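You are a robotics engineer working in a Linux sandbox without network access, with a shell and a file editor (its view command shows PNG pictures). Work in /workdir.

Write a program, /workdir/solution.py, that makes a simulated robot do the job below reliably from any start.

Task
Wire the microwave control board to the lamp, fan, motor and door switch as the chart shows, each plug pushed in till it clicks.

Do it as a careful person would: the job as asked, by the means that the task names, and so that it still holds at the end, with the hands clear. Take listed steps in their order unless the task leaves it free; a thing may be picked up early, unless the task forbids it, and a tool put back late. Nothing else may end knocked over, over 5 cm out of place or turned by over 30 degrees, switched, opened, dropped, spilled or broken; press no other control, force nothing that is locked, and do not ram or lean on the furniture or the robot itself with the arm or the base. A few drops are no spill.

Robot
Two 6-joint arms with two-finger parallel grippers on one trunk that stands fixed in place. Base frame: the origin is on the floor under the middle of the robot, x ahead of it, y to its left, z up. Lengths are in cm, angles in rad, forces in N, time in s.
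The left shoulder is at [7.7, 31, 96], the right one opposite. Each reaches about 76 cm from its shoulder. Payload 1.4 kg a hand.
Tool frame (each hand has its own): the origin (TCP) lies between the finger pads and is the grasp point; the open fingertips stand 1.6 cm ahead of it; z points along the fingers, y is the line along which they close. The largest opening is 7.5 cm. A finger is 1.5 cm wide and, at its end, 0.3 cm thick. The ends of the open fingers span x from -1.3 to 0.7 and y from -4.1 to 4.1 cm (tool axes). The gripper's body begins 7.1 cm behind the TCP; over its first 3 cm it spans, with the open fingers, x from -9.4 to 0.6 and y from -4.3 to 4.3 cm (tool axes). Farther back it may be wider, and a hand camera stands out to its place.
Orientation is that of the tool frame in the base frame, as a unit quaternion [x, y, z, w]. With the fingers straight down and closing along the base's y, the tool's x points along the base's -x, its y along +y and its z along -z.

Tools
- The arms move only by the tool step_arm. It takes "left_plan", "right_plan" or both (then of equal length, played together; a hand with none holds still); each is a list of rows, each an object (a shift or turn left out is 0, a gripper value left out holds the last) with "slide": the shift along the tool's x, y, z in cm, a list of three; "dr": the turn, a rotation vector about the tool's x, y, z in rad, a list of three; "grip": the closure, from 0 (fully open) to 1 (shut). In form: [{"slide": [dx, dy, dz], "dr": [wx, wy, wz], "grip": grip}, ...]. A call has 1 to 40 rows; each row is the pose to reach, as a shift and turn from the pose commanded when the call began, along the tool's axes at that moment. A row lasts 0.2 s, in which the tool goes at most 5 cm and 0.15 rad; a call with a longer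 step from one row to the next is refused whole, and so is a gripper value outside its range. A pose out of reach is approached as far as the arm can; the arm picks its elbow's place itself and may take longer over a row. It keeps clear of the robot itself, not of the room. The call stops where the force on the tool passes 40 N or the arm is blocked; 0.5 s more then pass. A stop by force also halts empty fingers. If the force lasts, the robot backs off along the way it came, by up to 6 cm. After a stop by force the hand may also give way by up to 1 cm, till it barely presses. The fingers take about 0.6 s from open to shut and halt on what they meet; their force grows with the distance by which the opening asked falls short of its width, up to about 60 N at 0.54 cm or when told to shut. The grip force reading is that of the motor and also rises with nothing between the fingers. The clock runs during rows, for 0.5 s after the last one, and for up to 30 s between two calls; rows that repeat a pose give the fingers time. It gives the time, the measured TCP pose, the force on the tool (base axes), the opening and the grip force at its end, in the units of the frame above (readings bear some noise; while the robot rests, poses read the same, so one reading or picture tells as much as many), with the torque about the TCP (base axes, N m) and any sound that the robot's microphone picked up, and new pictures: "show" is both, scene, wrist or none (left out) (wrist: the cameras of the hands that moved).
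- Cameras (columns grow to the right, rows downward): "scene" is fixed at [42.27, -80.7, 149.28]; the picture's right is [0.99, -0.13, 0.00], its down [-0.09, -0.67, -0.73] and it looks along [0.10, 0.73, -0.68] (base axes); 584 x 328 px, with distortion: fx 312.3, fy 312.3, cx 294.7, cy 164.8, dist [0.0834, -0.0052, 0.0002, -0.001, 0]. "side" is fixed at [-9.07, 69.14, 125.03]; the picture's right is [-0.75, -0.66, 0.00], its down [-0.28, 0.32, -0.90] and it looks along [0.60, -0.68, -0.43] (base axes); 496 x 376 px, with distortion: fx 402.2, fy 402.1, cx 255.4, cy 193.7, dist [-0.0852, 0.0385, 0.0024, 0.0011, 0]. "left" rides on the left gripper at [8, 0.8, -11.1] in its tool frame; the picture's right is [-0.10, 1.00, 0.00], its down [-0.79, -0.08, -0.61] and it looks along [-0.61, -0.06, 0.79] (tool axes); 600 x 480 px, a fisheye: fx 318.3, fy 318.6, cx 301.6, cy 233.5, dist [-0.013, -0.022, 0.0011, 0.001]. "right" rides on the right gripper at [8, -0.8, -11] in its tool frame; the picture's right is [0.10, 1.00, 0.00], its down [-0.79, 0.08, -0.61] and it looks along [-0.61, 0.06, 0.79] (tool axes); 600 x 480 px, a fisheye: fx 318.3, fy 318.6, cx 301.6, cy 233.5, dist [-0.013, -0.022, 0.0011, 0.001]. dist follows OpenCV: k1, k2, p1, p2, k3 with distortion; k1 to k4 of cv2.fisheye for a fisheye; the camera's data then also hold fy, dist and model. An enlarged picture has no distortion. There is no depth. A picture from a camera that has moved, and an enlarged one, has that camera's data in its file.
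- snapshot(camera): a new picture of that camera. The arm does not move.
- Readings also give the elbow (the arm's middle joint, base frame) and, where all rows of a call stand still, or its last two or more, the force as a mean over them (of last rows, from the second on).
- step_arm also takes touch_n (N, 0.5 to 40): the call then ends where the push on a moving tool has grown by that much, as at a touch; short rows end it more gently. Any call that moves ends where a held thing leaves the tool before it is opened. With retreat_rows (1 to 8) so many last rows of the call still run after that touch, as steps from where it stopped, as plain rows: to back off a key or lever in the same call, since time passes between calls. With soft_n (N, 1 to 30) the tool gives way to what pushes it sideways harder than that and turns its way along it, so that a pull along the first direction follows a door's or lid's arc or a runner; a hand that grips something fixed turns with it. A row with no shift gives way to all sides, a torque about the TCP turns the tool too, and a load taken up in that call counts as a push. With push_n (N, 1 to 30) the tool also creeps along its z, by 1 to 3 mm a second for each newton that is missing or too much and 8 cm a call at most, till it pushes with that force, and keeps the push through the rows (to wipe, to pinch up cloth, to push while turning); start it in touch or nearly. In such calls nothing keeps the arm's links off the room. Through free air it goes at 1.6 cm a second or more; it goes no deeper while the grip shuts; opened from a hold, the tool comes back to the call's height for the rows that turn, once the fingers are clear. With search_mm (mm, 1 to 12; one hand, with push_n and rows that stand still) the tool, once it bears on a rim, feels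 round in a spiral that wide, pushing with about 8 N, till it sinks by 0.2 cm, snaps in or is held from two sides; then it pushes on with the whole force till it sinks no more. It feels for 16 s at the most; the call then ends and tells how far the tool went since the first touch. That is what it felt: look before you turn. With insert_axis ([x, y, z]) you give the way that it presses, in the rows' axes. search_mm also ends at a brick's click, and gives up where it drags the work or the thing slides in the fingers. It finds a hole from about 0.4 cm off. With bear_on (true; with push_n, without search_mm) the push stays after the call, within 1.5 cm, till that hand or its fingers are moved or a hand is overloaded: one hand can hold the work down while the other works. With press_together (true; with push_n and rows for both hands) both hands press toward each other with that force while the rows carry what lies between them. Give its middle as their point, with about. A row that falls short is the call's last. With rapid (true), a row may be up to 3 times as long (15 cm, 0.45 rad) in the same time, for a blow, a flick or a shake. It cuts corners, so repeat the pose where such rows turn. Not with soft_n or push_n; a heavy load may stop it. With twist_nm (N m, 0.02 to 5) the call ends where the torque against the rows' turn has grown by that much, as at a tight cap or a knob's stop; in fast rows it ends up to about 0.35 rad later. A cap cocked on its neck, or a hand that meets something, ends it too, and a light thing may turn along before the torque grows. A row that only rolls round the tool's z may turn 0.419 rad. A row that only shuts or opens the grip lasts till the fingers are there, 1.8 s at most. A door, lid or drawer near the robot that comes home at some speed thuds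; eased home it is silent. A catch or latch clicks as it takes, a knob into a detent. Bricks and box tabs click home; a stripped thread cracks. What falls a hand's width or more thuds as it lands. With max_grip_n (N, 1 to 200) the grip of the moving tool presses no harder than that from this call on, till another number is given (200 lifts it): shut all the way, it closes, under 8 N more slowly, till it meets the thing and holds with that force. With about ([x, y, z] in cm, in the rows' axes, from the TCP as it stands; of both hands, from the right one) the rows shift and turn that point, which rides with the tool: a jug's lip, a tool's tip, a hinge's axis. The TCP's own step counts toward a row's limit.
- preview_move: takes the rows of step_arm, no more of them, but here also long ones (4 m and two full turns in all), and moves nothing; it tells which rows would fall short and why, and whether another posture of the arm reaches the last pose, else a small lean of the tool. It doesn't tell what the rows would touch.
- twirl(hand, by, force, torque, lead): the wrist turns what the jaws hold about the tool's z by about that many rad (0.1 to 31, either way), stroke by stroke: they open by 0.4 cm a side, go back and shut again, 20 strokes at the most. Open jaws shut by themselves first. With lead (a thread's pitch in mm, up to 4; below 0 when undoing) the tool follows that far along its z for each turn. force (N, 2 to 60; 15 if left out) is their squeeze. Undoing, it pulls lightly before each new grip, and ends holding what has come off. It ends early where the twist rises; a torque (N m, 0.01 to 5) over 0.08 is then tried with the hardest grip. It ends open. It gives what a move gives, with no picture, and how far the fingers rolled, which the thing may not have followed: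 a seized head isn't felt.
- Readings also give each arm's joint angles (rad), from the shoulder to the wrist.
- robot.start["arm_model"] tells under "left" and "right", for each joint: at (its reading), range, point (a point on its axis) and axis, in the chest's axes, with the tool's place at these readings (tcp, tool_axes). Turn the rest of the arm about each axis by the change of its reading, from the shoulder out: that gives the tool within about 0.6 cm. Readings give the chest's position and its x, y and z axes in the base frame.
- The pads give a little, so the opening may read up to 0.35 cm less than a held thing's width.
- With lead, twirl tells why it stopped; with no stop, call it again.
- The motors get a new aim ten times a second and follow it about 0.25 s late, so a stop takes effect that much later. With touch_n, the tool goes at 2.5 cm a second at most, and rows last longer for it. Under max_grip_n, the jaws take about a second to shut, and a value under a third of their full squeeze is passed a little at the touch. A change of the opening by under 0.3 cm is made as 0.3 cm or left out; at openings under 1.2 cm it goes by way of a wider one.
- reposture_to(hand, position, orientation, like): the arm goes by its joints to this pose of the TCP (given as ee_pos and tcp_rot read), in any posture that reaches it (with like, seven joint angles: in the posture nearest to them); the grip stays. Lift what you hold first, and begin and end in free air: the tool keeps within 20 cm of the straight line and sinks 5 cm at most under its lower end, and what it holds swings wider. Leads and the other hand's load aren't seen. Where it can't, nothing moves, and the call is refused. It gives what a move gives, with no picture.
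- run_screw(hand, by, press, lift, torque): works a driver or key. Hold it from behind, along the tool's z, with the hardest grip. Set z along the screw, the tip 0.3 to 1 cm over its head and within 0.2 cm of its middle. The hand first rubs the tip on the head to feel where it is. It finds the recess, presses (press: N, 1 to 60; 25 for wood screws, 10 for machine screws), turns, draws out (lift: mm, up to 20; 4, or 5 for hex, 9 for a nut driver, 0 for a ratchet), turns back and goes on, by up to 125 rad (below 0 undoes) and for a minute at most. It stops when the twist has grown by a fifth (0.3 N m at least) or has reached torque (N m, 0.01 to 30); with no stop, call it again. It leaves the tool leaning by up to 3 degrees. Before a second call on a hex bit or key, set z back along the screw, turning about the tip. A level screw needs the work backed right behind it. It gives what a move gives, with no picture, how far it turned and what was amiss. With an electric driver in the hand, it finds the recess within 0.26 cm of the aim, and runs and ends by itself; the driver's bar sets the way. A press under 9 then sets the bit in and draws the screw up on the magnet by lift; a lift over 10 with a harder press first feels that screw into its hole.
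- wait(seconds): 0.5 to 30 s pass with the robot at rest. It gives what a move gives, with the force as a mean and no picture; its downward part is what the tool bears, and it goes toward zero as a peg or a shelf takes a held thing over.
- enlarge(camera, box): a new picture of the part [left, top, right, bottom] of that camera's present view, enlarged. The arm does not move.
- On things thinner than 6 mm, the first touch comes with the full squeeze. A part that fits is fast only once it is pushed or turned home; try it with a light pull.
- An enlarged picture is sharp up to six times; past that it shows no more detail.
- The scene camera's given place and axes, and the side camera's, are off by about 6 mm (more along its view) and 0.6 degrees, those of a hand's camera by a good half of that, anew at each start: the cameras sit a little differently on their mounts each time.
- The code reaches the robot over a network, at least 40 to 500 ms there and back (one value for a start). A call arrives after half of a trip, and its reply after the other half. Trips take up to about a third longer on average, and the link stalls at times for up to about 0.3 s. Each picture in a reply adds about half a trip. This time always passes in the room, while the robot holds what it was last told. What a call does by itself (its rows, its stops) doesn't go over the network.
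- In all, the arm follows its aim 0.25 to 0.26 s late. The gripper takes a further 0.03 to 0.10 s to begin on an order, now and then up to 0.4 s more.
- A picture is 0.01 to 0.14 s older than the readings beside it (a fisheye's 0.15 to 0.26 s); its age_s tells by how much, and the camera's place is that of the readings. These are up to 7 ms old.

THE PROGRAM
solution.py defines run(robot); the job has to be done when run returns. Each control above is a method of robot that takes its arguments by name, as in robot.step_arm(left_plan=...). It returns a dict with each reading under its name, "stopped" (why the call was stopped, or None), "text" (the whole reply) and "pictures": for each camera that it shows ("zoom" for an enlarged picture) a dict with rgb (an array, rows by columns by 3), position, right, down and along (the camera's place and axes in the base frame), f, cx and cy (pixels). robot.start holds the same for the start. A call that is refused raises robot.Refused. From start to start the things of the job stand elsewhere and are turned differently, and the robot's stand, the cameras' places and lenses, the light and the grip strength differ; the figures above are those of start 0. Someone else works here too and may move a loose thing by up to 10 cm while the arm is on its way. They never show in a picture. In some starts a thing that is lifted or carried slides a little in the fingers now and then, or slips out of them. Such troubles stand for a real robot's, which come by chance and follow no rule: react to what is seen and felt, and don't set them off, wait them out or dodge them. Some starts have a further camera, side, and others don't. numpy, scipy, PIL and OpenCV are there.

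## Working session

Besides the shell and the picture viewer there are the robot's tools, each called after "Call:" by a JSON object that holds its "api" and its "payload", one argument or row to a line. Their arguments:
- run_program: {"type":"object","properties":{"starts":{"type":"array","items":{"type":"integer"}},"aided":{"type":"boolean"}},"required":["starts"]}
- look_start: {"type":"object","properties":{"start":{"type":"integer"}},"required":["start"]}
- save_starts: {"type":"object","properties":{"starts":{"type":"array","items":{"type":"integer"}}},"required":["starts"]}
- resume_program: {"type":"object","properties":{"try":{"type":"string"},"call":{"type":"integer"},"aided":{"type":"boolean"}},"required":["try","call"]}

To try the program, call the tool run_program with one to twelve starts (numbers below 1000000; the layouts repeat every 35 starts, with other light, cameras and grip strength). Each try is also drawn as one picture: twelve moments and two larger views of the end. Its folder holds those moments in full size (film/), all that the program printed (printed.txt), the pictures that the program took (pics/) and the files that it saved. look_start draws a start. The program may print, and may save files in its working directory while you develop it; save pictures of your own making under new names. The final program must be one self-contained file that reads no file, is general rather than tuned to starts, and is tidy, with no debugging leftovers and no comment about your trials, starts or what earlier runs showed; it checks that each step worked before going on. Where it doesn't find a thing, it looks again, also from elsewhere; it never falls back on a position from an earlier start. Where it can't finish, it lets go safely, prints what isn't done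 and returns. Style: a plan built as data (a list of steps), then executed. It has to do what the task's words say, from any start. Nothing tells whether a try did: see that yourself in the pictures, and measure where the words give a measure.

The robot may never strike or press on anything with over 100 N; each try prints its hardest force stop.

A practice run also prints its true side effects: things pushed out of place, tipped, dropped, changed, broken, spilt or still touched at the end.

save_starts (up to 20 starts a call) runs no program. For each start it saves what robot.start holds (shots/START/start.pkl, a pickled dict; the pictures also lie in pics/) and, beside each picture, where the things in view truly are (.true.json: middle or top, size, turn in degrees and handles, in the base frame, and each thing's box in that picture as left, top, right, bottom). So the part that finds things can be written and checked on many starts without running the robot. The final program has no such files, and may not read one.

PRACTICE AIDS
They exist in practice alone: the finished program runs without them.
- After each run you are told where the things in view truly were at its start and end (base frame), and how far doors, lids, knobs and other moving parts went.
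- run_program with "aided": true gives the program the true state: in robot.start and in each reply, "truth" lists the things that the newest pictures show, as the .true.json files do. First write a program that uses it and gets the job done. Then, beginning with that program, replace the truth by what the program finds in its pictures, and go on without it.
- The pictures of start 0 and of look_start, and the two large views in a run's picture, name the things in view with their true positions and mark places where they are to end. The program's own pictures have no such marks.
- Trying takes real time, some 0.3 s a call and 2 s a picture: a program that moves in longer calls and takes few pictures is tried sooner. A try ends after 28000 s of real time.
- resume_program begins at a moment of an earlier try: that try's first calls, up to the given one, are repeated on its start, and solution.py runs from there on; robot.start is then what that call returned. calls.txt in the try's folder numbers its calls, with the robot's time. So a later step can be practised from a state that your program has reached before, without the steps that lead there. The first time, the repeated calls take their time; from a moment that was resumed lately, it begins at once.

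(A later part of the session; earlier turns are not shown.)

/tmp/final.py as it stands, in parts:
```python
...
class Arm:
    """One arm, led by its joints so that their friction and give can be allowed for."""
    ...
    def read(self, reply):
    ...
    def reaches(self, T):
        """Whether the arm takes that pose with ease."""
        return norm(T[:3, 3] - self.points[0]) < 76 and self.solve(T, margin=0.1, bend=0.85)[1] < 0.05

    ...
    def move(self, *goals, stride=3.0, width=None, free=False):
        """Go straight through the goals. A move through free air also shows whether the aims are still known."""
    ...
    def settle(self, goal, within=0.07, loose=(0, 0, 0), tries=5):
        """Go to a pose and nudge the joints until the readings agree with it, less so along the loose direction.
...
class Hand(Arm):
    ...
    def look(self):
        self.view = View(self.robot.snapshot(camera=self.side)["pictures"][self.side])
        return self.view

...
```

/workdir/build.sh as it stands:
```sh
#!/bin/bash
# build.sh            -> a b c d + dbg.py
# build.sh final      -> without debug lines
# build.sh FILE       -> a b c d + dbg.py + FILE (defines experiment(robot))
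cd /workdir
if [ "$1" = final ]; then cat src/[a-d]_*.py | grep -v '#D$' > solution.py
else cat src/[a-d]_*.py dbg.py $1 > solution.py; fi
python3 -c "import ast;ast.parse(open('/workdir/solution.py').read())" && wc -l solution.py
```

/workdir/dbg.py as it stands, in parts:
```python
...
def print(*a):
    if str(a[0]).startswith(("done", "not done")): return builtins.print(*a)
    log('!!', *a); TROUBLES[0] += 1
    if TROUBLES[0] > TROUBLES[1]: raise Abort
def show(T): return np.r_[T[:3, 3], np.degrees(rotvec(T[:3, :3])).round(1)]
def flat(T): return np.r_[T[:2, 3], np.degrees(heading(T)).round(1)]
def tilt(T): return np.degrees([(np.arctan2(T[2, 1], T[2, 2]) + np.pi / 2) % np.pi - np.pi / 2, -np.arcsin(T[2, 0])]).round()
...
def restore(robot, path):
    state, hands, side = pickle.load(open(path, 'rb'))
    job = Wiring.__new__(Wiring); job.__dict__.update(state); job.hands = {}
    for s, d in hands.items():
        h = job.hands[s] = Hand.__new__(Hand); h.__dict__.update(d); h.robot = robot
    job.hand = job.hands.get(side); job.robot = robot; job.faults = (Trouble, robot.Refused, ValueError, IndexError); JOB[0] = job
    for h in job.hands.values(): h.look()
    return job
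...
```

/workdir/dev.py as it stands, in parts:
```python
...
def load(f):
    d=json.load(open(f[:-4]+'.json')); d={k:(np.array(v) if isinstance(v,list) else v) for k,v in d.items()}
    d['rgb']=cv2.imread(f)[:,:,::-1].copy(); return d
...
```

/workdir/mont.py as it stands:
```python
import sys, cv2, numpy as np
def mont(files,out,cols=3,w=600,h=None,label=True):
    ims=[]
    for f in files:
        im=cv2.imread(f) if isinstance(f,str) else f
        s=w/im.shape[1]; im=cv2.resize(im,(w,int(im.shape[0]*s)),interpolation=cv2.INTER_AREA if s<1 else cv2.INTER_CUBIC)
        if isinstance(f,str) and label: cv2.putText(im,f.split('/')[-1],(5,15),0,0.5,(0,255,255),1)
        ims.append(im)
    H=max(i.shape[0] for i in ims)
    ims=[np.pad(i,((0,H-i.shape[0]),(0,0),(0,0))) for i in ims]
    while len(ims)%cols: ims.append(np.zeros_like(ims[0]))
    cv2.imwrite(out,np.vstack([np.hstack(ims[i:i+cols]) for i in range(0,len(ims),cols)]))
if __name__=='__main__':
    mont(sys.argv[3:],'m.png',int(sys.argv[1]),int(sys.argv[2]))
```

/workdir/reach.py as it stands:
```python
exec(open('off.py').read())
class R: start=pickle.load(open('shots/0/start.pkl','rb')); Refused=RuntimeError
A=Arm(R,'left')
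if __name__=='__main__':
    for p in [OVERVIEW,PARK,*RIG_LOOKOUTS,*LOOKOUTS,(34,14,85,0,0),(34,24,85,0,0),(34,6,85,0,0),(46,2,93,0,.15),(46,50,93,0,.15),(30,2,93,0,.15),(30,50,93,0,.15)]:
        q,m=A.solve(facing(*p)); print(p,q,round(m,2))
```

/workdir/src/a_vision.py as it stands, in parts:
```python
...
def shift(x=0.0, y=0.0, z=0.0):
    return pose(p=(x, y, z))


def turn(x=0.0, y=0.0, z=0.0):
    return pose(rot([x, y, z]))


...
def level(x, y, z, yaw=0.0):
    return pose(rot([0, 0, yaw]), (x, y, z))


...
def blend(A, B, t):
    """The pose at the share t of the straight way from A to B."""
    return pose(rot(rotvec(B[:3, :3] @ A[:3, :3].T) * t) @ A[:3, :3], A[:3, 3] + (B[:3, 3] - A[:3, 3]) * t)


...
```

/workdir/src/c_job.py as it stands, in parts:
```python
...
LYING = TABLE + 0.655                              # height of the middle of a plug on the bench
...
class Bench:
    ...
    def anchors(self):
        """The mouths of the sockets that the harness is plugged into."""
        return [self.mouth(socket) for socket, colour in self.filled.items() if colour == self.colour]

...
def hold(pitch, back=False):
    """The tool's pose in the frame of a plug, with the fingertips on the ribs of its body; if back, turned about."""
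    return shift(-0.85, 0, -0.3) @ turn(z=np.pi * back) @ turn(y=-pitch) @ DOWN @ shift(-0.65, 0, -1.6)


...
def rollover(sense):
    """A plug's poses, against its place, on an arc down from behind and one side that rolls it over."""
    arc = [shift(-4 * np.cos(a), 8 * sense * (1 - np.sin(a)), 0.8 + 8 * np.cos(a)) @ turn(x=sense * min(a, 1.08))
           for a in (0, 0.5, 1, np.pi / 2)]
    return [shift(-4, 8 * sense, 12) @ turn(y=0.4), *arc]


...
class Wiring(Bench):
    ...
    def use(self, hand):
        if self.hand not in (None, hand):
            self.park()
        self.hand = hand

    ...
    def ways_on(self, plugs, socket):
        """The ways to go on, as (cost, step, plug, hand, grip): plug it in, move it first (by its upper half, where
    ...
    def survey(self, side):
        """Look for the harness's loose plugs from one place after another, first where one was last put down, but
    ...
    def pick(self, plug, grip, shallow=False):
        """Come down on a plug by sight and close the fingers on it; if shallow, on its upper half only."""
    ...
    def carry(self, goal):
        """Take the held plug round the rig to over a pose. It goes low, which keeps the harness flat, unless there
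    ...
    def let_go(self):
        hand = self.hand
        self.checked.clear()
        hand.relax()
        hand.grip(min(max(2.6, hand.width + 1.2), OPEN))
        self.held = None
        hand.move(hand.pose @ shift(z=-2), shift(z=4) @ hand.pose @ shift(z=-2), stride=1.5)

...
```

```bash
cd /workdir && grep -n '^TIP\|^LEAD\|TIP *=\|LEAD *=\|^FACE\|PLUG_PARTS\|def plug_model' -A1 src/a_vision.py | head -20 | cut -c1-170; cat > exp.py <<'EOF'
import json
def experiment(robot):
    V = json.load(open('/workdir/variant.json'))
    job = restore(robot, V['state']); job.colour = V['colour']; job.taken, job.laid = [], []; socket = V['socket']
    MAXCALLS[0] = 400
    def state(tag):
        plugs = job.survey(V['side']); A = job.anchors()[0]
        builtins.print(tag, [(flat(inv(A) @ p).round().tolist(), tilt(p).tolist()) for p in plugs])
        return plugs
    plugs = state('before')
    for x, y, yaw, sense in V['lays']:
        if not plugs or abs(tilt(plugs[0])[0]) < 30: break
        plug = plugs[0]; job.taken.append(plug)
        ways = [w for w in job.ways_on(plugs, socket) if w[1] in ('move', 'lift')]
        place = job.anchors()[0] @ shift(x, y) @ turn(z=np.radians(yaw)); place[2, 3] = LYING
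        stage = rollover(sense) if sense else [shift(-5, 0, 5), shift(-2, 0, 2), shift(z=0.1)]
        ways = [w for w in ways if all(w[3].reaches(place @ T @ hold(*w[4])) for T in stage)]
        if not ways: builtins.print('unreachable', x, y, yaw, sense); continue
        _, step, plug, hand, grip = min(ways, key=lambda w: w[0])
        job.use(hand); job.pick(plug, grip, step == 'lift')
        first, *way, down = [place @ T @ inv(job.held) for T in stage]
        job.carry(first @ job.held); hand.move(*way, down, stride=2.0); miss = show(inv(down @ job.held) @ hand.pose @ job.held)[:3]; hand.settle(down, 0.25)
        job.laid.append(place); hand.look(); force = hand.force
        job.let_go()
        plugs = state(f'after {x, y, yaw, sense} {step} {grip} {miss} {force}')
EOF
cat > t24.py <<'EOF'
exec(open('reach.py').read().split("if __name__")[0])
H=Arm(R,'left')
for x in (38,44,50):
  for y in (24,34,44,54):
    out=[]
    for yaw in (0,20,46,65,85,105):
        place=level(x,y,LYING,np.radians(yaw))
        out.append(f'{yaw}:'+''.join('+-'[k] if all(H.reaches(place@T@hold(0.44)) for T in rollover(s)) else '.' for k,s in enumerate((1,-1))))
    print(x,y,*out)
EOF
python3 t24.py
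```

```text
297:FACE, HOLE = -5.72, 3.56                           # the sockets' fronts and the height of their holes, in the rig
298-END = 23.5                                         # half the rig's length
--
300:SHOULDER, TIP = 0.8, 1.6                           # where a plug's body and its nose end, from its middle
301:LEAD = 37.0                                        # length of a harness between the middles of its plugs
302-COLOURS = ("yellow", "blue", "green", "red")
--
318:def plug_model(colour):
319-    return Model([(colour, block((-1.6, SHOULDER), both(0.745), both(0.655), 0.11)),
38 24 0:+- 20:+- 46:.. 65:.. 85:.. 105:..
38 34 0:+- 20:+- 46:.- 65:.. 85:.. 105:..
38 44 0:+- 20:+- 46:+- 65:.- 85:.. 105:..
38 54 0:+. 20:+- 46:+- 65:.- 85:.- 105:..
44 24 0:+- 20:.- 46:.. 65:.. 85:.. 105:..
44 34 0:+- 20:+- 46:.- 65:.. 85:.. 105:..
44 44 0:+- 20:+- 46:.- 65:.- 85:.. 105:..
44 54 0:.. 20:+- 46:+- 65:.. 85:.. 105:..
50 24 0:+- 20:.- 46:.. 65:.. 85:.. 105:..
50 34 0:+- 20:+- 46:.. 65:.. 85:.. 105:..
50 44 0:+. 20:+- 46:.. 65:.. 85:.. 105:..
50 54 0:.. 20:.. 46:.. 65:.. 85:.. 105:..
```

```bash
cd /workdir && python3 - <<'EOF'
s=open('exp.py').read()
s=s.replace("for x, y, yaw, sense in V['lays']:","for x, y, yaw, sense, top, spin in V['lays']:")
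s=s.replace("""        job.carry(first @ job.held); hand.move(""","""        if top:
            A = job.anchors()[0]; here = hand.pose @ job.held; s = hand.sign
            def aloft(z, turned, out): return A @ shift(-4, s * out, z) @ turn(z=np.radians(turned)) @ shift(3.7) @ inv(job.held)
            hand.move(shift(z=8) @ hand.pose, aloft(top - 8, spin / 2, 6), aloft(top - 3, spin, 2), stride=2.0)
            hand.move(aloft(top, spin, 2), stride=0.7); builtins.print('top', show(inv(aloft(top, spin, 2)) @ hand.pose)[:3], hand.force)
            robot.snapshot(camera='scene'); robot.enlarge(camera='scene', box=[200, 20, 440, 260])
            hand.move(aloft(top - 6, spin, 6), blend(aloft(top - 6, spin, 6), first, 0.5), first, stride=2.0)
        else: job.carry(first @ job.held)
        hand.move(""")
s=s.replace("{x, y, yaw, sense} {step}","{x, y, yaw, sense, top, spin} {step}")
open('exp.py','w').write(s)
EOF
./build.sh exp.py; echo '{"state":"/workdir/runs/039_start216/state_358_connect.pkl","colour":"green","socket":5,"side":"right","lays":[[-5,-24,-46,1,29,90],[-5,-24,-46,-1,29,-90]]}' > variant.json
```

```text
1838 solution.py
```

Call:
{"api": "resume_program", "payload": {
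  "try": "039_start216",
  "call": 358
}}

```text
start 216: the program ran to its end; ended at 593 s after 71 calls; force stops 0; side effects: none; picture: runs/049_start216/film.png
truly, at the start (base frame, cm): yellow harness lead middle [59.8, 33.2, 74.2]; yellow harness plug middle [70.5, 31.9, 74.6], turned -110.0 degrees; yellow harness plug middle [68.8, 27.4, 74.6], turned -110.0 degrees; blue harness lead middle [65.7, 35.2, 74.5]; blue harness plug middle [75.4, 38.8, 74.6], turned -75.0 degrees; blue harness plug middle [76.6, 34.2, 74.6], turned -76.0 degrees; red harness lead middle [47.8, -38.5, 74.2]; red harness plug middle [57.7, -42.6, 74.6], turned -126.0 degrees; red harness plug middle [54.9, -46.5, 74.6], turned -126.0 degrees; green harness lead middle [52.3, -31.9, 74.2]; green harness plug middle [62.9, -29.8, 74.6], turned -91.0 degrees; green harness plug middle [62.7, -34.6, 74.6], turned -91.0 degrees; test rig middle [53.2, -2.7, 77.6], turned -85.0 degrees
truly, at the end (base frame, cm): yellow harness lead middle [37.6, 7.4, 76.2]; yellow harness plug middle [46.5, -1.3, 77.6], turned -86.0 degrees; yellow harness plug middle [44.9, 17.2, 77.6], turned -84.0 degrees; blue harness lead middle [37.8, 1.0, 76.4]; blue harness plug middle [46.8, -5.1, 77.6], turned -87.0 degrees; blue harness plug middle [45.5, 9.7, 77.6], turned -84.0 degrees; red harness lead middle [47.8, -38.5, 74.2]; red harness plug middle [57.7, -42.6, 74.6], turned -126.0 degrees; red harness plug middle [54.9, -46.5, 74.6], turned -126.0 degrees; green harness lead middle [41.8, -34.5, 76.5]; green harness plug middle [44.4, -48.0, 74.9], turned -44.0 degrees; green harness plug middle [48.5, -23.7, 77.6], turned -85.0 degrees
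before [([11.0, -6.0, 12.0], [-88.0, 1.0])]
top [0.51 0.35 1.7 ] [ 1.85 -1.17 -0.25]
after (-5, -24, -46, 1, 29, 90) move (0.68, False) [-0.09 -0.22 -0.11] [-0.4  0.6  1.9] [([-6.0, -23.0, -44.0], [-55.0, 3.0])]
top [ 0.26 -0.64  2.53] [ 0.91  0.19 -1.44]
after (-5, -24, -46, -1, 29, -90) move (0.44, False) [-0.11  0.1  -0.05] [ 0.11 -0.04 -0.45] [([-5.0, -24.0, -48.0], [89.0, 14.0])]
in 5 calls 71 troubles 0
```

```bash
cd /workdir && python3 - <<'EOF'
import cv2,glob
from mont import mont
P='runs/049_start216/pics/'; ims=[]
sc=[int(f.split('/')[-1][:3]) for f in sorted(glob.glob(P+'*_scene.png'))][-2:]
w=[int(f.split('/')[-1][:3]) for f in sorted(glob.glob(P+'*_right.png'))]
for k in sc:
    ims.append(cv2.imread(f'{P}{k+1}_zoom.png'))
    for n in [n for n in w if n>k][:2]: ims.append(cv2.imread(f'{P}{n}_right.png'))
mont(ims,'m.png',3,520)
EOF
```

```text
(no output)
```

View /workdir/m.png

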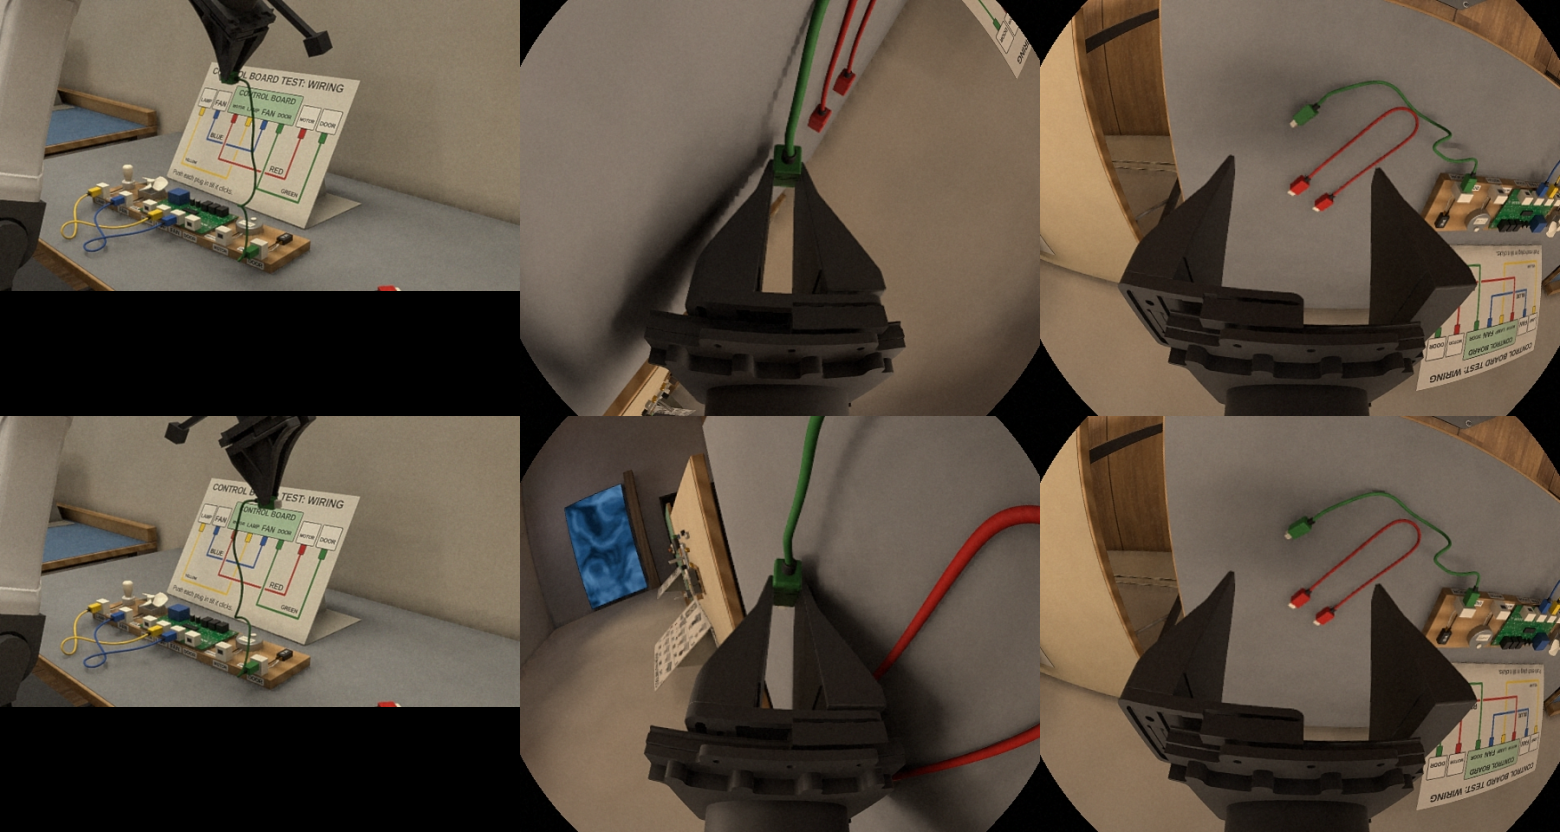

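```bash
cd /workdir && ls && wc -l src/*.py && cat build.sh
```

```text
armx.py
ba0.py
ba1.py
ba2.py
build.sh
cal1.py
cross.py
dbg.py
dev.py
dev2.py
e1.py
e2.py
e26.py
e3.py
e30.py
e31.py
e32.py
e33.py
e34.py
e35.py
e4.py
e5.py
e6.py
e7.py
e8.py
e9.py
ecommon.py
ed.py
edit1.py
edit10.py
edit10b.py
edit11.py
edit12.py
edit13.py
edit14.py
edit2.py
edit3.py
edit4.py
edit5.py
edit6.py
edit7.py
edit8.py
edit9.py
exp.py
exp2.py
exp_over.py
fits.pkl
ins.sh
kin.py
lay.py
lg.sh
m.png
m1.png
m2.png
maps.py
mm.py
mont.py
names.py
off.py
offb.py
old
ov.py
pics
pin.py
pv.py
rch.py
reach.py
rigs.pkl
rigs.py
rigs2.py
runs
saga.sh
second.pkl
shots
solution.py
src
st1.py
start0
t1.py
t10.py
t11.py
t12.py
t13.py
t14.py
t15.py
t16.py
t17.py
t18.py
t19.py
t2.py
t20.py
t21.py
t22.py
t23.py
t24.py
t3.py
t4.py
t5.py
t6.py
t7.py
t8.py
t9.py
tip_006_start13_left.png
tip_006_start13_right.png
tip_006_start1_left.png
tip_006_start1_right.png
variant.json
vis.py
x1.py
x2.py
x_common.py
  466 src/a_vision.py
  264 src/b_hand.py
  960 src/c_job.py
   39 src/d_plan.py
 1729 total
#!/bin/bash
# build.sh            -> a b c d + dbg.py
# build.sh final      -> without debug lines
# build.sh FILE       -> a b c d + dbg.py + FILE (defines experiment(robot))
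cd /workdir
if [ "$1" = final ]; then cat src/[a-d]_*.py | grep -v '#D$' > solution.py
else cat src/[a-d]_*.py dbg.py $1 > solution.py; fi
python3 -c "import ast;ast.parse(open('/workdir/solution.py').read())" && wc -l solution.py
```

```bash
cd /workdir && cat src/c_job.py
```

```text
# ---------------------------------------------------------------- looking

LYING = TABLE + 0.655                              # height of the middle of a plug on the bench
HOME = 0.75                                        # how deep a plug's nose goes into its socket


def around(plug, margin=0.0):
    """The corners of a box round a plug."""
    return apply(plug, block((-2.9 - margin, 2.3 + margin), both(1.5 + margin), both(1)))


class Bench:
    """What the hand at work has seen of the rig and the harnesses."""

    def __init__(self, robot):
        self.hands = {side: Hand(robot, side) for side in ("left", "right")}
        self.hand = None                           # the hand at work
        self.rig = None
        self.colour = None                         # of the harness being worked on
        self.held = None                           # the pose of its plug in the tool frame
        self.skin = 0                              # how that plug looked when its pose was last known well
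        self.filled = {}                           # the colour of the plug that stands in each socket
        self.spots, self.leads = {}, {}            # by colour: where loose plugs lie, and points along the lead

    def mouth(self, socket):
        """The pose of a plug whose nose just touches that socket."""
        return self.rig @ shift(FACE - TIP, SOCKETS[socket], HOLE)

    def hidden(self, X):
        """Which points in the camera's frame lie behind the gripper, the held plug or one in a socket."""
        plugs = [inv(self.hand.camera) @ self.mouth(socket) @ shift(HOME) for socket in self.filled]
        plugs += [] if self.held is None else [inv(self.hand.mount) @ self.held]
        return np.any([self.hand.hidden(X), *(PLUG_HULL.covers(T, X) for T in plugs)], axis=0)

    def in_the_open(self, places):
        """Which places are on the bench, with nothing known between them and the camera."""
        back = inv(self.hand.camera)
        X = apply(back, places)
        return ((places[:, 0] > 26) & (places[:, 0] < 82) & (np.abs(places[:, 1]) < 66)
                & ~self.hidden(X) & ~RIG.covers(back @ self.rig, X))

    def see_rig(self):
        """Take a picture and find the rig in it afresh: where it was, near there or anywhere. Tells whether it was seen."""
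        hand, view, T, merit = self.hand, self.hand.look(), None, 0.0
        nearby = [level(x, y, 0, yaw) for x, y in ((0, 0), (2, 0), (-2, 0), (0, 2), (0, -2))
                  for yaw in np.linspace(-0.12, 0.12, 5)]
        for offsets in ([shift()], nearby) if self.rig is not None else ():
            guesses = [inv(hand.camera) @ self.rig @ offset for offset in offsets]
            for guess in best_pose(RIG, view, guesses, 0.1, self.hidden)[:3]:
                found = fit([(RIG, view)], guess, (2, 2, 2, 0.1, 0.1, 0.1), self.hidden, reaches=(7, 5, 4, 3, 2))
                T, merit = found if found[1] > merit + 0.04 else (T, merit)
            if merit > 0.55:
                break
        first = merit #D
        found = find_rig(view, hand.camera, self.hidden) if merit < 0.5 else (T, merit)
        T, merit = found if found[1] > merit + 0.08 else (T, merit)
        unmoved = merit and self.rig is not None and norm(untwist(inv(self.rig) @ hand.camera @ T) * WEIGHTS) < 3
        if merit < (0.33 if unmoved else 0.45) or (hand.camera @ T)[2, 2] < 0.98:
            log('  no rig', round(first, 2), round(merit, 2)) #D
            return False
        self.rig = hand.learn(T, TABLE)
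        log('  rig', flat(self.rig), round(first, 2), round(merit, 2), np.degrees(hand.tilt[:2]), round(hand.rise, 2)) #D
        return True

    def places_of(self, view, colour, z=TABLE + 0.2):
        """Where at that height the pixels of that colour lie. In a wide picture a lead is thin, and so pale."""
        v, u = np.nonzero(view.mask(colour, 0.5 if view.lens is None else 0.27))
        return on_plane(self.hand.camera, view.ray(np.c_[u, v][::1 + len(u) // 8000]), z)

    def see_bench(self):
        """Take a picture and find the rig, the loose plugs and the leads in it."""
        self.see_rig()
        for colour in COLOURS:
            spots = np.reshape(thick_spots(self.hand.view, self.hand.camera, colour, LYING), (-1, 3))
            places = thinned(self.places_of(self.hand.view, colour), 0.5)
            self.spots[colour], self.leads[colour] = spots[self.in_the_open(spots)], places[self.in_the_open(places)]

    def ends(self, colour):
        """Where the plugs of a loose harness lie."""
        spots = self.spots[colour][:2]
        return spots[norm(spots - spots[:1], axis=1) < 28]

    def loose_lead(self, colour):
        """The points of a harness that are seen to hang together with its loose plugs."""
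        return self.leads[colour][trace(self.leads[colour], self.ends(colour)) < LEAD]

    def lost_at_rig(self, colour):
        """Whether the lead of a loose harness is not seen whole, but ends at the rig's outline."""
        back, lead, plugs = inv(self.hand.camera), self.loose_lead(colour), self.ends(colour)
        along = trace(lead[cdist(lead, plugs).min(axis=1, initial=99) > 2.5], plugs[:1], 1.3)
        steps = 0.7 * np.r_[np.eye(3)[:2], -np.eye(3)[:2]]
        return (along[along < LEAD].max(initial=0) < 0.7 * LEAD
                and any(RIG.covers(back @ self.rig, apply(back, lead + step)).any() for step in steps))

    def draped(self, colour):
        """Whether the lead of a loose harness lies on top of the rig's near end."""
        if not self.lost_at_rig(colour):
            return False
        top = self.rig @ shift(FACE + 1.5, self.hand.sign * SOCKETS[0], 4.8)
        places = self.places_of(self.hand.zoom(apply(top, block(both(4), both(6), both(0)))), colour, top[2, 3])
        return sum((np.abs(inv(top) @ T)[:2, 3] < (2.5, 5)).all() for T in thin_stretches(places)) > 1

    def pinned(self, colour):
        """Whether a loose harness runs under the rig."""
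        return self.lost_at_rig(colour) and not self.draped(colour)

    def lies_in(self, colour, rig):
        """Whether a loose harness lies in the place of the rig at that pose, or behind it."""
        x, y, _ = apply(inv(rig), self.loose_lead(colour)).T
        return ((x > FACE - 1) & (np.abs(y) < END + 1)).sum() > 2

    def uppermost(self, colours, near):
        """Of two loose harnesses that cross, the upper one; of two that don't, the one whose lead lies that near the
        other's plug. None if all lie apart."""
        leads = {colour: self.loose_lead(colour) for colour in colours}
        for a, b in combinations(colours, 2):
            at_plug = {a: gap(leads[a], self.ends(b)), b: gap(leads[b], self.ends(a))}
            if gap(leads[a], leads[b]) < 0.7 or min(at_plug.values()) < near:
                spans = cdist(leads[a], leads[b]).min(axis=1)
                view = self.hand.zoom(leads[a][spans < spans.min() + 3])
                fine = {colour: thinned(self.places_of(view, colour), 0.12) for colour in (a, b)}
                under = {a: passes_under(fine[a], fine[b]), b: passes_under(fine[b], fine[a])}
                log('  entangled', under, at_plug) #D
                return min((a, b), key=lambda colour: (under[colour], at_plug[colour]))
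        return None

    def stretches_from(self, ends):
        """Poses along the harness's lead that head for the nearest of these ends, with how far along the lead each
        lies from it and how much room the other leads and the rest of this one leave there. None lies near an end
        that is plugged in."""
        lead, stretches = self.leads[self.colour], []
        along, free = trace(lead, ends), trace(lead, [anchor[:3, 3] for anchor in self.anchors()], 1.3) > 11
        for T in thin_stretches(self.places_of(self.hand.view, self.colour)):
            if gap(T[:3, 3], lead[(along < LEAD) & free]) < 0.5:
                behind, here, ahead = along[cdist(apply(T, np.outer((-1, 0, 1), (1, 0, 0))), lead).argmin(axis=1)]
                room = gap(T[:3, 3], np.r_[self.other_leads(), lead[np.abs(along - here) > 4]])
                stretches.append((T @ turn(z=np.pi * (ahead > behind)), here, room))
        return stretches

    def anchors(self):
        """The mouths of the sockets that the harness is plugged into."""
        return [self.mouth(socket) for socket, colour in self.filled.items() if colour == self.colour]

    def other_leads(self):
        """Points on the bench where the other harnesses lie, or over which they hang from their sockets."""
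        return np.concatenate([self.tails() * (1, 1, 0) + (0, 0, TABLE),
                               *(points for colour, points in self.leads.items() if colour != self.colour)])

    def tails(self):
        """Points along the plugs that are in and the start of their leads."""
        tail = [(-x, 0, -x * x / 40) for x in range(7)]
        return np.reshape([apply(self.mouth(socket), tail) for socket in self.filled], (-1, 3))

    def crowding(self, plug):
        """Whether something lies where the fingers would close on a plug, and whether another lead runs over it."""
        back, points = inv(self.hand.camera), np.concatenate(list(self.leads.values()))
        x, y, _ = apply(inv(upright(plug)), points[~PLUG_HULL.covers(back @ plug, apply(back, points))]).T
        beside = (np.abs(x + 0.4) < 1.6) & (np.abs(np.abs(y) - 1.6) < 0.6)
        x, y, _ = apply(inv(upright(plug)), self.other_leads()).T
        return beside.sum() > 2, ((np.abs(x - 0.3) < 2) & (np.abs(y) < 0.5)).sum() > 1

    def see_plugs(self):
        """The poses of the harness's plugs that lie on the bench in the newest picture."""
        hand, plugs = self.hand, []
        for spot in self.spots[self.colour][:4]:
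            view = hand.zoom(around(level(*spot)))
            T, merit = find_plug(view, hand.camera, self.colour, spot, hand.hidden)
            log('  spot', spot, round(merit, 2), show(hand.camera @ T) if merit else '') #D
            if merit > 0.5:
                plug = pose((hand.camera @ T)[:3, :3], on_plane(hand.camera, unit(T[:3, 3]), LYING))
                if all(apart(plug, other) > 1.2 for other in plugs):
                    plugs.append(plug)
            if len(plugs) == 2 - len(self.anchors()):
                break
        return plugs

    def see_plug(self, view, plug, sway, spread):
        """Fit a plug near that pose in an enlarged picture. Gives its pose in the camera and the fit's merit."""
        hand, model = self.hand, PLUGS[self.colour]
        T = best_pose(model, view, [inv(hand.camera) @ plug], sway, hand.hidden, 8)[0]
        return fit([(model, view)], T, spread, hand.hidden)

    def see_held(self, view):
        """Find how the plug lies in the fingers: as before, unless the picture clearly shows otherwise."""
        hand, before = self.hand, self.skin
        T, self.skin = inv(hand.mount) @ self.held, plug_skin(view, inv(hand.mount) @ self.held)
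        self.merit = 'same' #D
        if np.sum(before * self.skin) > 0.85:
            return
        T, merit = fit([(PLUGS[self.colour], view)], T, [0.02] * 3 + [0.001] * 3, hand.hidden, reaches=(3, 2))
        guesses = [self.held @ shift(-0.85) @ turn(y=slope) @ shift(0.85) for slope in (0, 0.2, -0.2, 0.4, -0.4)]
        moved = max((self.see_plug(view, hand.pose @ guess, 0.04, (0.3, 0.3, 0.3, 0.02, 0.05, 0.02))
                     for guess in guesses[:1 if merit > 0.7 else 5]), key=lambda item: item[1])
        self.merit = f'{merit:.2f}/{moved[1]:.2f}' #D
        if moved[1] > merit + 0.12:
            T, merit = moved
        if merit < 0.6: dbg(view, [(PLUGS[self.colour], T)], 'plug', hand.hidden) #D
        if merit < 0.42 or hand.width < 1.0:
            raise Trouble("the plug is not well between the fingers")
        self.held, self.skin = hand.mount @ T, plug_skin(view, T) * (merit > 0.85)

    def zoom_socket(self, socket, plug):
        return self.hand.zoom(np.r_[around(plug), apply(self.mouth(socket), [[3, -2, 1], [3, 2, 1]])])

    def refine_rig(self, view):
        """Fit the rig to the newest wide picture and to an enlarged one together."""
        hand = self.hand
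        T, _ = fit([(RIG, hand.view), (RIG_CLOSE, view)], inv(hand.camera) @ self.rig, (2, 2, 2, 0.1, 0.1, 0.1),
                   self.hidden, reaches=(3, 2, 2))
        self.rig = hand.learn(T, TABLE)
        self.rig_merit = _ #D

    def nose(self, socket):
        """The held plug's nose against the middle of that socket's front: depth, aside and up, then its turn."""
        return untwist(shift(-TIP) @ inv(self.mouth(socket)) @ self.hand.pose @ self.held @ shift(TIP))

    def see_nose(self, socket, known=None):
        """See the held plug and the socket in one enlarged picture. Their range comes from a wide picture as well,
        or from knowing that one coordinate of the nose is zero: x when it touches, z when it is in the hole."""
        hand = self.hand
        if known is None and not self.see_rig():
            raise Trouble("the rig is out of sight")
        view = self.zoom_socket(socket, hand.pose @ self.held)
        self.see_held(view)
        if known is None:
            self.refine_rig(view)
            free, merit = self.nose(socket), self.rig_merit #D
        else:
            T = best_pose(RIG_CLOSE, view, [inv(hand.camera) @ self.rig], 0.04, self.hidden, 6)[0]
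            T, merit = fit([(RIG_CLOSE, view)], T, (0.3, 0.3, 0.3, 0.002, 0.002, 0.002), self.hidden)
            if merit < 0.4:
                return self.see_nose(socket)
            self.rig = hand.learn(T, TABLE)
            free = self.nose(socket) #D
            if abs(self.nose(socket)[known]) > 0.8:
                return self.see_nose(socket)
            ray = np.array([TIP, 0, 0]) - (inv(self.mouth(socket)) @ hand.camera)[:3, 3]
            self.rig = hand.learn(T @ shift(*ray * self.nose(socket)[known] / ray[known]), TABLE, 0)
        dbg(view, [(RIG_CLOSE, inv(hand.camera) @ self.rig), (PLUGS[self.colour], inv(hand.mount) @ self.held)], 'sock', self.hidden) #D
        log('  nose', known, show(twist(self.nose(socket))), round(free[0], 2), round(merit, 2), self.merit, 'held', show(hold(self.pitch) @ self.held)[[0, 2, 4]], truth(self, socket)) #D
        return self.nose(socket)

    def see_socket(self, socket):
        """How deep a plug of the harness stands in that socket: None if there is none, nan if it can't be told."""
        hand, plug = self.hand, self.mouth(socket) @ shift(HOME - 0.2)
        view = self.zoom_socket(socket, plug)
        body = np.stack(np.meshgrid(np.arange(-1.2, 0.5, 0.2), (-0.4, 0, 0.4), 0.6), axis=-1).reshape(-1, 3)
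        painted = sample(view.mask(self.colour), view.project(apply(inv(hand.camera) @ plug, body))[None]).mean()
        if painted < 0.4:
            log('  socket', socket, 'empty', round(painted, 2), truth(self, socket)) #D
            return None
        self.refine_rig(view)
        plug = self.mouth(socket) @ shift(HOME - 0.2)
        T, merit = self.see_plug(view, plug, 0.03, (0.3, 0.3, 0.3, 0.01, 0.01, 0.01))
< truncated lines 257-682 >
...lf.checked.clear()
        hand.relax()
        hand.grip(min(max(2.6, hand.width + 1.2), OPEN))
        self.held = None
        hand.move(hand.pose @ shift(z=-2), shift(z=4) @ hand.pose @ shift(z=-2), stride=1.5)

    def lay(self, socket):
        """Put the held plug down at a better place, going forward so that its lead comes to lie behind it. One that
        lay on its side is swung down in an arc, to either side by turns, which rolls it over with its lead."""
        hand = self.hand
        plain, sense = hand.width > FLAT, hand.sign * (-1) ** len(self.laid)
        stages = [[shift(-5, 0, 5), shift(-2, 0, 2), shift(z=0.1)]] if plain else [rollover(sense), rollover(-sense)]
        _, (first, *way, down) = self.free_place(socket, 3, [[T @ inv(self.held) for T in stage] for stage in stages], plain)
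        log('  lay', flat(_), tilt(down @ self.held)[0]) #D
        self.carry(first @ self.held)
        hand.move(*way, down, stride=2.0)
        hand.settle(down, 0.25)
        self.let_go()
        self.setbacks = 0

    def pinch_lead(self, stretch, grasp):
        """Come down on a stretch of the lead by sight and close the fingers on it. Gives where it was."""
        hand = self.hand
        hand.move(shift(z=9) @ stretch @ grasp, width=2.4, free=True)
        for up in (3.5, 1.2):
            hand.settle(shift(z=up) @ stretch @ grasp, 0.25)
            seen = [T for T in thin_stretches(self.places_of(hand.zoom(around(stretch, 1)), self.colour, stretch[2, 3]))
                    if apart(T, stretch) < 2.5 and abs(T[:3, 0] @ stretch[:3, 0]) > 0.7]
            if not seen:
                raise Trouble("the lead isn't where it was")
            nearest = min(seen, key=lambda T: apart(T, stretch))
            stretch = level(*(nearest @ shift((inv(nearest) @ stretch)[0, 3]))[:3, 3], heading(stretch))
            log('  lead', up, flat(stretch)) #D
        for up in (0.1, -0.35, -0.75, -1.1):
            hand.move(shift(z=up) @ stretch @ grasp, stride=0.7)
            if hand.force[2] > 6:
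                break
        hand.grip(0)
        log('  pinched', up, hand.width, show(inv(stretch @ grasp) @ hand.pose)[:3], hand.force); hand.look() #D
        if hand.width > 0.6:
            raise Trouble("the fingers caught more than the lead")
        return stretch

    def drag(self, socket):
        """Pinch the lead near a plug that can't be picked up, and draw the plug to a better place."""
        def plan(_, grasp, along):
            return self.free_place(socket, along, [[shift(-along) @ grasp]])[0] @ shift(-along)

        stretch, grasp, goal = self.pinch_for(self.stretches_from([self.taken[-1][:3, 3]]), 6, plan)
        log('  drag', self.hand.side, flat(stretch), show(grasp @ inv(pinch(0)))[3:], 'to', flat(goal)) #D
        stretch = self.pinch_lead(stretch, grasp)
        way = [shift(z=2.2) @ T for T in self.way_round(stretch, goal @ shift(4))] + [goal @ shift(z=0.4)]
        self.hand.move(*(T @ grasp for T in way), stride=1.5)
        log('  dragged', self.hand.width, show(inv(way[-1] @ grasp) @ self.hand.pose)[:3], self.hand.force); self.hand.look() #D
        self.let_go()

    def hoist(self, rig, lift):
        """Pinch the lead far from its plugs, lift it that high and lay it down clear of the rig at that pose."""
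        stretch, grasp, way = self.pinch_for(self.stretches_from(self.ends(self.colour)), LEAD / 2,
                                             lambda stretch, grasp, _: self.clear_way(stretch, grasp, lift, rig))
        log('  hoist', self.colour, flat(stretch), show(grasp @ inv(pinch(0)))[3:], lift) #D
        stretch = self.pinch_lead(stretch, grasp)
        self.hand.move(*(T @ grasp for T in (shift(z=lift / 2.5) @ stretch, *way)), stride=1.5)
        log('  landed', self.hand.width, show(inv(way[-1] @ grasp) @ self.hand.pose)[:3], self.hand.force) #D
        self.let_go()

    def unhook(self):
        """Take a harness that lies over the rig's end by its outer plug, high up and then out to the side."""
        hand, plugs = self.hand, sorted(self.see_plugs(), key=lambda plug: -self.hand.sign * plug[1, 3])
        choices = [(plug, grip) for plug in plugs for grip in GRIPS if self.suits(hand, seat(plug) @ hold(*grip), plug)]
        if not choices:
            raise Trouble("the plugs are out of reach")
        plug, grip = choices[0]
        self.pick(plug, grip)
        log('  unhook', flat(plug), grip) #D
        x, y, _ = (self.rig @ shift(0, hand.sign * END))[:3, 3]
        out = hand.sign * min(abs(y) + 32, 58)
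        way = [shift(z=4) @ plug, level(x, y, TABLE + 24), level(50, out, TABLE + 20), level(46, out, TABLE + 6),
               level(52, out, LYING + 0.2)]
        hand.move(*(T @ inv(self.held) for T in way), stride=2.0)
        self.let_go()

    def swing(self, yaw):
        """Lift the rig's near end by its last socket, and swing it about the far end to that heading."""
        hand = self.hand
        handle, foot = shift(FACE + 2.05, hand.sign * SOCKETS[0], 2.8), shift(3, -hand.sign * END)

        def turned(share, lift=0.0):
            """The rig's pose after that share of the way, with its near end lifted by that angle."""
            return self.rig @ foot @ turn(z=share * (yaw - heading(self.rig))) @ turn(x=hand.sign * lift) @ inv(foot)

        pitch = next((p for p in PITCHES if all(hand.reaches(turned(k) @ handle @ hold(p)) for k in (0, 1))), PITCHES[0])
        hand.move(shift(z=9) @ self.rig @ handle @ hold(pitch), width=4.5, free=True)
        for up in (3.5, 0):
            if not self.see_rig():
                raise Trouble("the rig is out of sight")
            hand.settle(shift(z=up) @ self.rig @ handle @ hold(pitch), 0.25)
        hand.grip(0)
        log('  swing', np.degrees([heading(self.rig), yaw]), pitch, hand.width, hand.force) #D
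        if not 2.0 < hand.width < 2.6:
            raise Trouble("the fingers didn't close on the socket")
        grasp = inv(self.rig) @ hand.pose
        try:
            hand.haul([turned(share, 0.045) @ grasp for share in np.linspace(0, 1, 5)] + [turned(1) @ grasp])
        finally:
            self.rig = min((turned(share) for share in np.linspace(0, 1, 21)), key=lambda T: apart(T @ grasp, hand.pose))
            hand.relax()
            self.let_go()

    # -------- plugging in

    def press_home(self, socket):
        """Push the plug in by short, ever firmer pulses, keeping it square, till it clicks. Bearing down keeps the
        rig from sliding. Tells whether the nose stands in the hole."""
        hand, clicks, lean = self.hand, self.hand.clicks, np.zeros(3)
        for forward in PULSES:
            depth, aside, up, *slant = self.nose(socket)
            lean = np.clip(lean - 0.5 * np.array(slant), -0.06, 0.06)
            square = self.mouth(socket) @ shift(TIP + depth) @ turn(*lean) @ shift(-TIP)
            force = forward * self.rig[:3, :3] @ (1, -aside, -0.35 - abs(SOCKETS[socket]) / 70 - up)
            pulse = [0.6 * force, force, force, 0.6 * force, 6 * self.rig[:3, 0]]
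            hand.push(hand.nearest(square @ inv(self.held), hand.q), pulse)
            log('  pulse', forward, np.degrees(lean).round(1), heard(hand.reply), show(twist(self.nose(socket)))) #D
            if hand.clicks > clicks:
                self.clicked.add(socket)
                return True
            if abs(self.nose(socket)[2]) > 1.2:
                self.see_nose(socket)
                return False
            depth, aside, up = self.see_nose(socket, 2)[:3]
            if not -0.2 < depth < HOME + 0.35 or abs(aside) > 0.25 or abs(up) > 0.4:
                return False
        return True

    def insert(self, socket, pitch):
        """Bring the held plug to the socket, set it on till it is seen to stand in the hole, and push it home."""
        hand, offset = self.hand, np.zeros(2)
        hand.move(shift(z=2) @ hand.pose)
        self.see_held(hand.zoom(around(hand.pose @ self.held)))
        log('  held', show(hold(pitch) @ self.held), hand.width, self.merit) #D
        self.carry(self.mouth(socket) @ shift(-4.5))
        for short in (1.3, 0.5):
            self.see_nose(socket)
            slid = untwist(hold(pitch) @ self.held)
            if slid[0] < -0.45 or norm(slid[:3]) > 0.8 or abs(slid[4]) > 0.25:
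                raise Trouble("the plug has slid in the fingers")
            hand.settle(self.mouth(socket) @ shift(-short) @ inv(self.held), 0.2 * short, self.rig[:3, 0])
        self.see_nose(socket)
        self.tried.add(socket)
        for _ in range(8):
            axis = self.rig[:3, 0]
            hand.settle(self.mouth(socket) @ shift(-0.2, *offset) @ inv(self.held), 0.07, axis)
            log(' peck', offset, hand.nudges, self.nose(socket)[:3]) #D
            if norm(self.nose(socket)[1:3] - offset) > 0.6:
                raise Trouble("the plug can't be brought before the hole")
            hand.push(hand.q, [force * axis for force in (1, 1, 2, 2, 4, 4)])
            miss = self.see_nose(socket, 0)[1:3] - (0, 0.04)
            if norm(miss) < 0.27 and self.press_home(socket):
                return self.let_go()
            hand.push(hand.q, [2 * axis, 0 * axis])
            retreat = [self.mouth(socket) @ shift(-0.7, *at) @ inv(self.held) for at in (self.nose(socket)[1:3], offset)]
            hand.move(*retreat, stride=0.5)
            offset = np.clip(offset - 0.5 * miss, -0.3, 0.3)
        raise Trouble("the plug doesn't find the hole")

    def push_again(self, socket, depth):
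        """Take a fresh hold of a plug that stands half in, and push it home."""
        hand, pitch = self.servers(socket)[0]
        if hand is not self.hand:
            self.use(hand)
            depth = self.inspect(socket) or depth
        self.pick(self.mouth(socket) @ shift(depth), (pitch, False))
        try:
            self.see_nose(socket)
            self.press_home(socket)
        finally:
            self.let_go()

    def inspect(self, socket):
        """Look how deep a plug of the harness stands in the socket, if need be from several sides."""
        x, y, _ = self.mouth(socket)[:3, 3]
        if not self.hand.reaches(facing(x - 6, y, 86, 0, 0.3)):
            self.use(self.servers(socket)[0][0])
        self.filled[socket], depth = self.colour, np.nan
        for back, aside, z in ((6, 0, 86), (3, 4, 88), (8, -4, 85), (0, 0, 90)):
            self.go(x - back, y * self.hand.sign + aside, z, 0, 0.3)
            if self.see_rig():
                depth = self.see_socket(socket)
                if depth is None:
                    del self.filled[socket]
                    self.clicked.discard(socket)
                if depth is None or not np.isnan(depth):
                    return depth
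        if socket not in self.clicked:
            raise Trouble("the socket can't be seen well")
        return HOME

    def stray_end(self):
        """Where the lead is last seen on its way to a plug that isn't on the open bench."""
        lead = self.leads[self.colour]
        anchors = [anchor[:3, 3] for anchor in self.anchors()]
        traces = [trace(lead, [start]) for start in anchors or lead[np.argsort(lead[:, 0])][::12]]
        along = max(traces, key=lambda along: (along < LEAD).sum(), default=np.zeros(0))
        if (along < LEAD).sum() < 10:
            raise Trouble("the harness is not in sight")
        return level(*lead[np.where(along < LEAD, along, 0).argmax()])

    def fetch(self, socket, side, failed):
        """Find the harness's loose plugs and take the best way on, shunning those that failed on them before."""
        def cost(way):
            alike = [old for old in failed if old[1] == way[1] and apart(old[2], way[2]) < 1.5]
            return way[0] + sum(0.45 + 0.2 * (old[3:] == way[3:]) for old in alike)

        plugs = self.survey(side)
        way = min(self.ways_on(plugs, socket), key=cost) if plugs else (0, "drag", self.stray_end(), None, None)
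        _, step, plug, hand, grip = way
        log(' take', step, hand and hand.side, flat(plug), tilt(plug), grip) #D
        failed.append(way)
        self.taken.append(plug)
        if hand is None:
            return self.drag(socket) if step == "drag" else self.hoist(self.rig, 4)
        self.use(hand)
        self.pick(plug, grip, step == "lift")
        if step == "insert" and hand.width > FLAT:
            return self.insert(socket, grip[0])
        self.lay(socket)

    def put_back(self, socket):
        """Draw a plug that is still held in the air back from the rig and lay it on the bench."""
        hand = self.hand
        if self.held is not None and socket is not None and hand.width > 0.9 and (hand.pose @ self.held)[2, 3] > LYING + 1:
            hand.move(hand.pose @ self.held @ shift(-4) @ inv(self.held), stride=1.5)
            self.lay(socket)

    def drop_off(self):
        """Lower what the hand still holds to the bench, open the fingers and raise them."""
        hand = self.hand
        if hand.width < 1.75 and hand.pose[2, 3] > TABLE + 4 and off_rig(self.rig, hand.pose[:3, 3:].T) > 3:
            hand.move(shift(z=TABLE + 2.5 - hand.pose[2, 3]) @ hand.pose, stride=1.5)
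        if hand.pose[2, 3] < 84 or hand.width < 2:
            self.let_go()

    def attempt(self, step, *arguments, socket=None):
        """Run a step and give its result. If it fails, say so and leave the hand empty and free."""
        try:
            result, self.setbacks = step(*arguments), 0
            return result
        except self.faults as fault:
            self.setbacks += 1
            if not isinstance(fault, Trouble): log(traceback.format_exc()) #D
            print(f"setback ({step.__name__}): {fault}")
        for remedy in (lambda: self.put_back(socket), self.drop_off):
            try:
                remedy()
            except self.faults as fault:
                print("while letting go:", fault)
        self.held = None

    def advance(self, socket, side, failed):
        """Do the next thing that the socket needs. Tells whether its plug was seen to be home."""
        depth = self.inspect(socket) if socket in self.tried else None
        if depth is None:
            self.tried.discard(socket)
            self.fetch(socket, side, failed)
        elif depth < HOME - (0.3 if socket in self.clicked else 0.1):
            self.push_again(socket, depth)
        else:
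            return True
        return False

    def connect(self, colour, socket, side):
        """See to it that a plug of that colour is home in that socket."""
        self.colour, self.taken, self.laid, self.setbacks, failed = colour, [], [], 0, []
        if socket not in self.checked:
            self.done.discard(socket)
            if not any(self.attempt(self.advance, socket, side, failed, socket=socket) for _ in range(12)):
                raise Trouble(f"the {colour} plug doesn't get home")
            self.done.add(socket)
            self.checked.add(socket)
```

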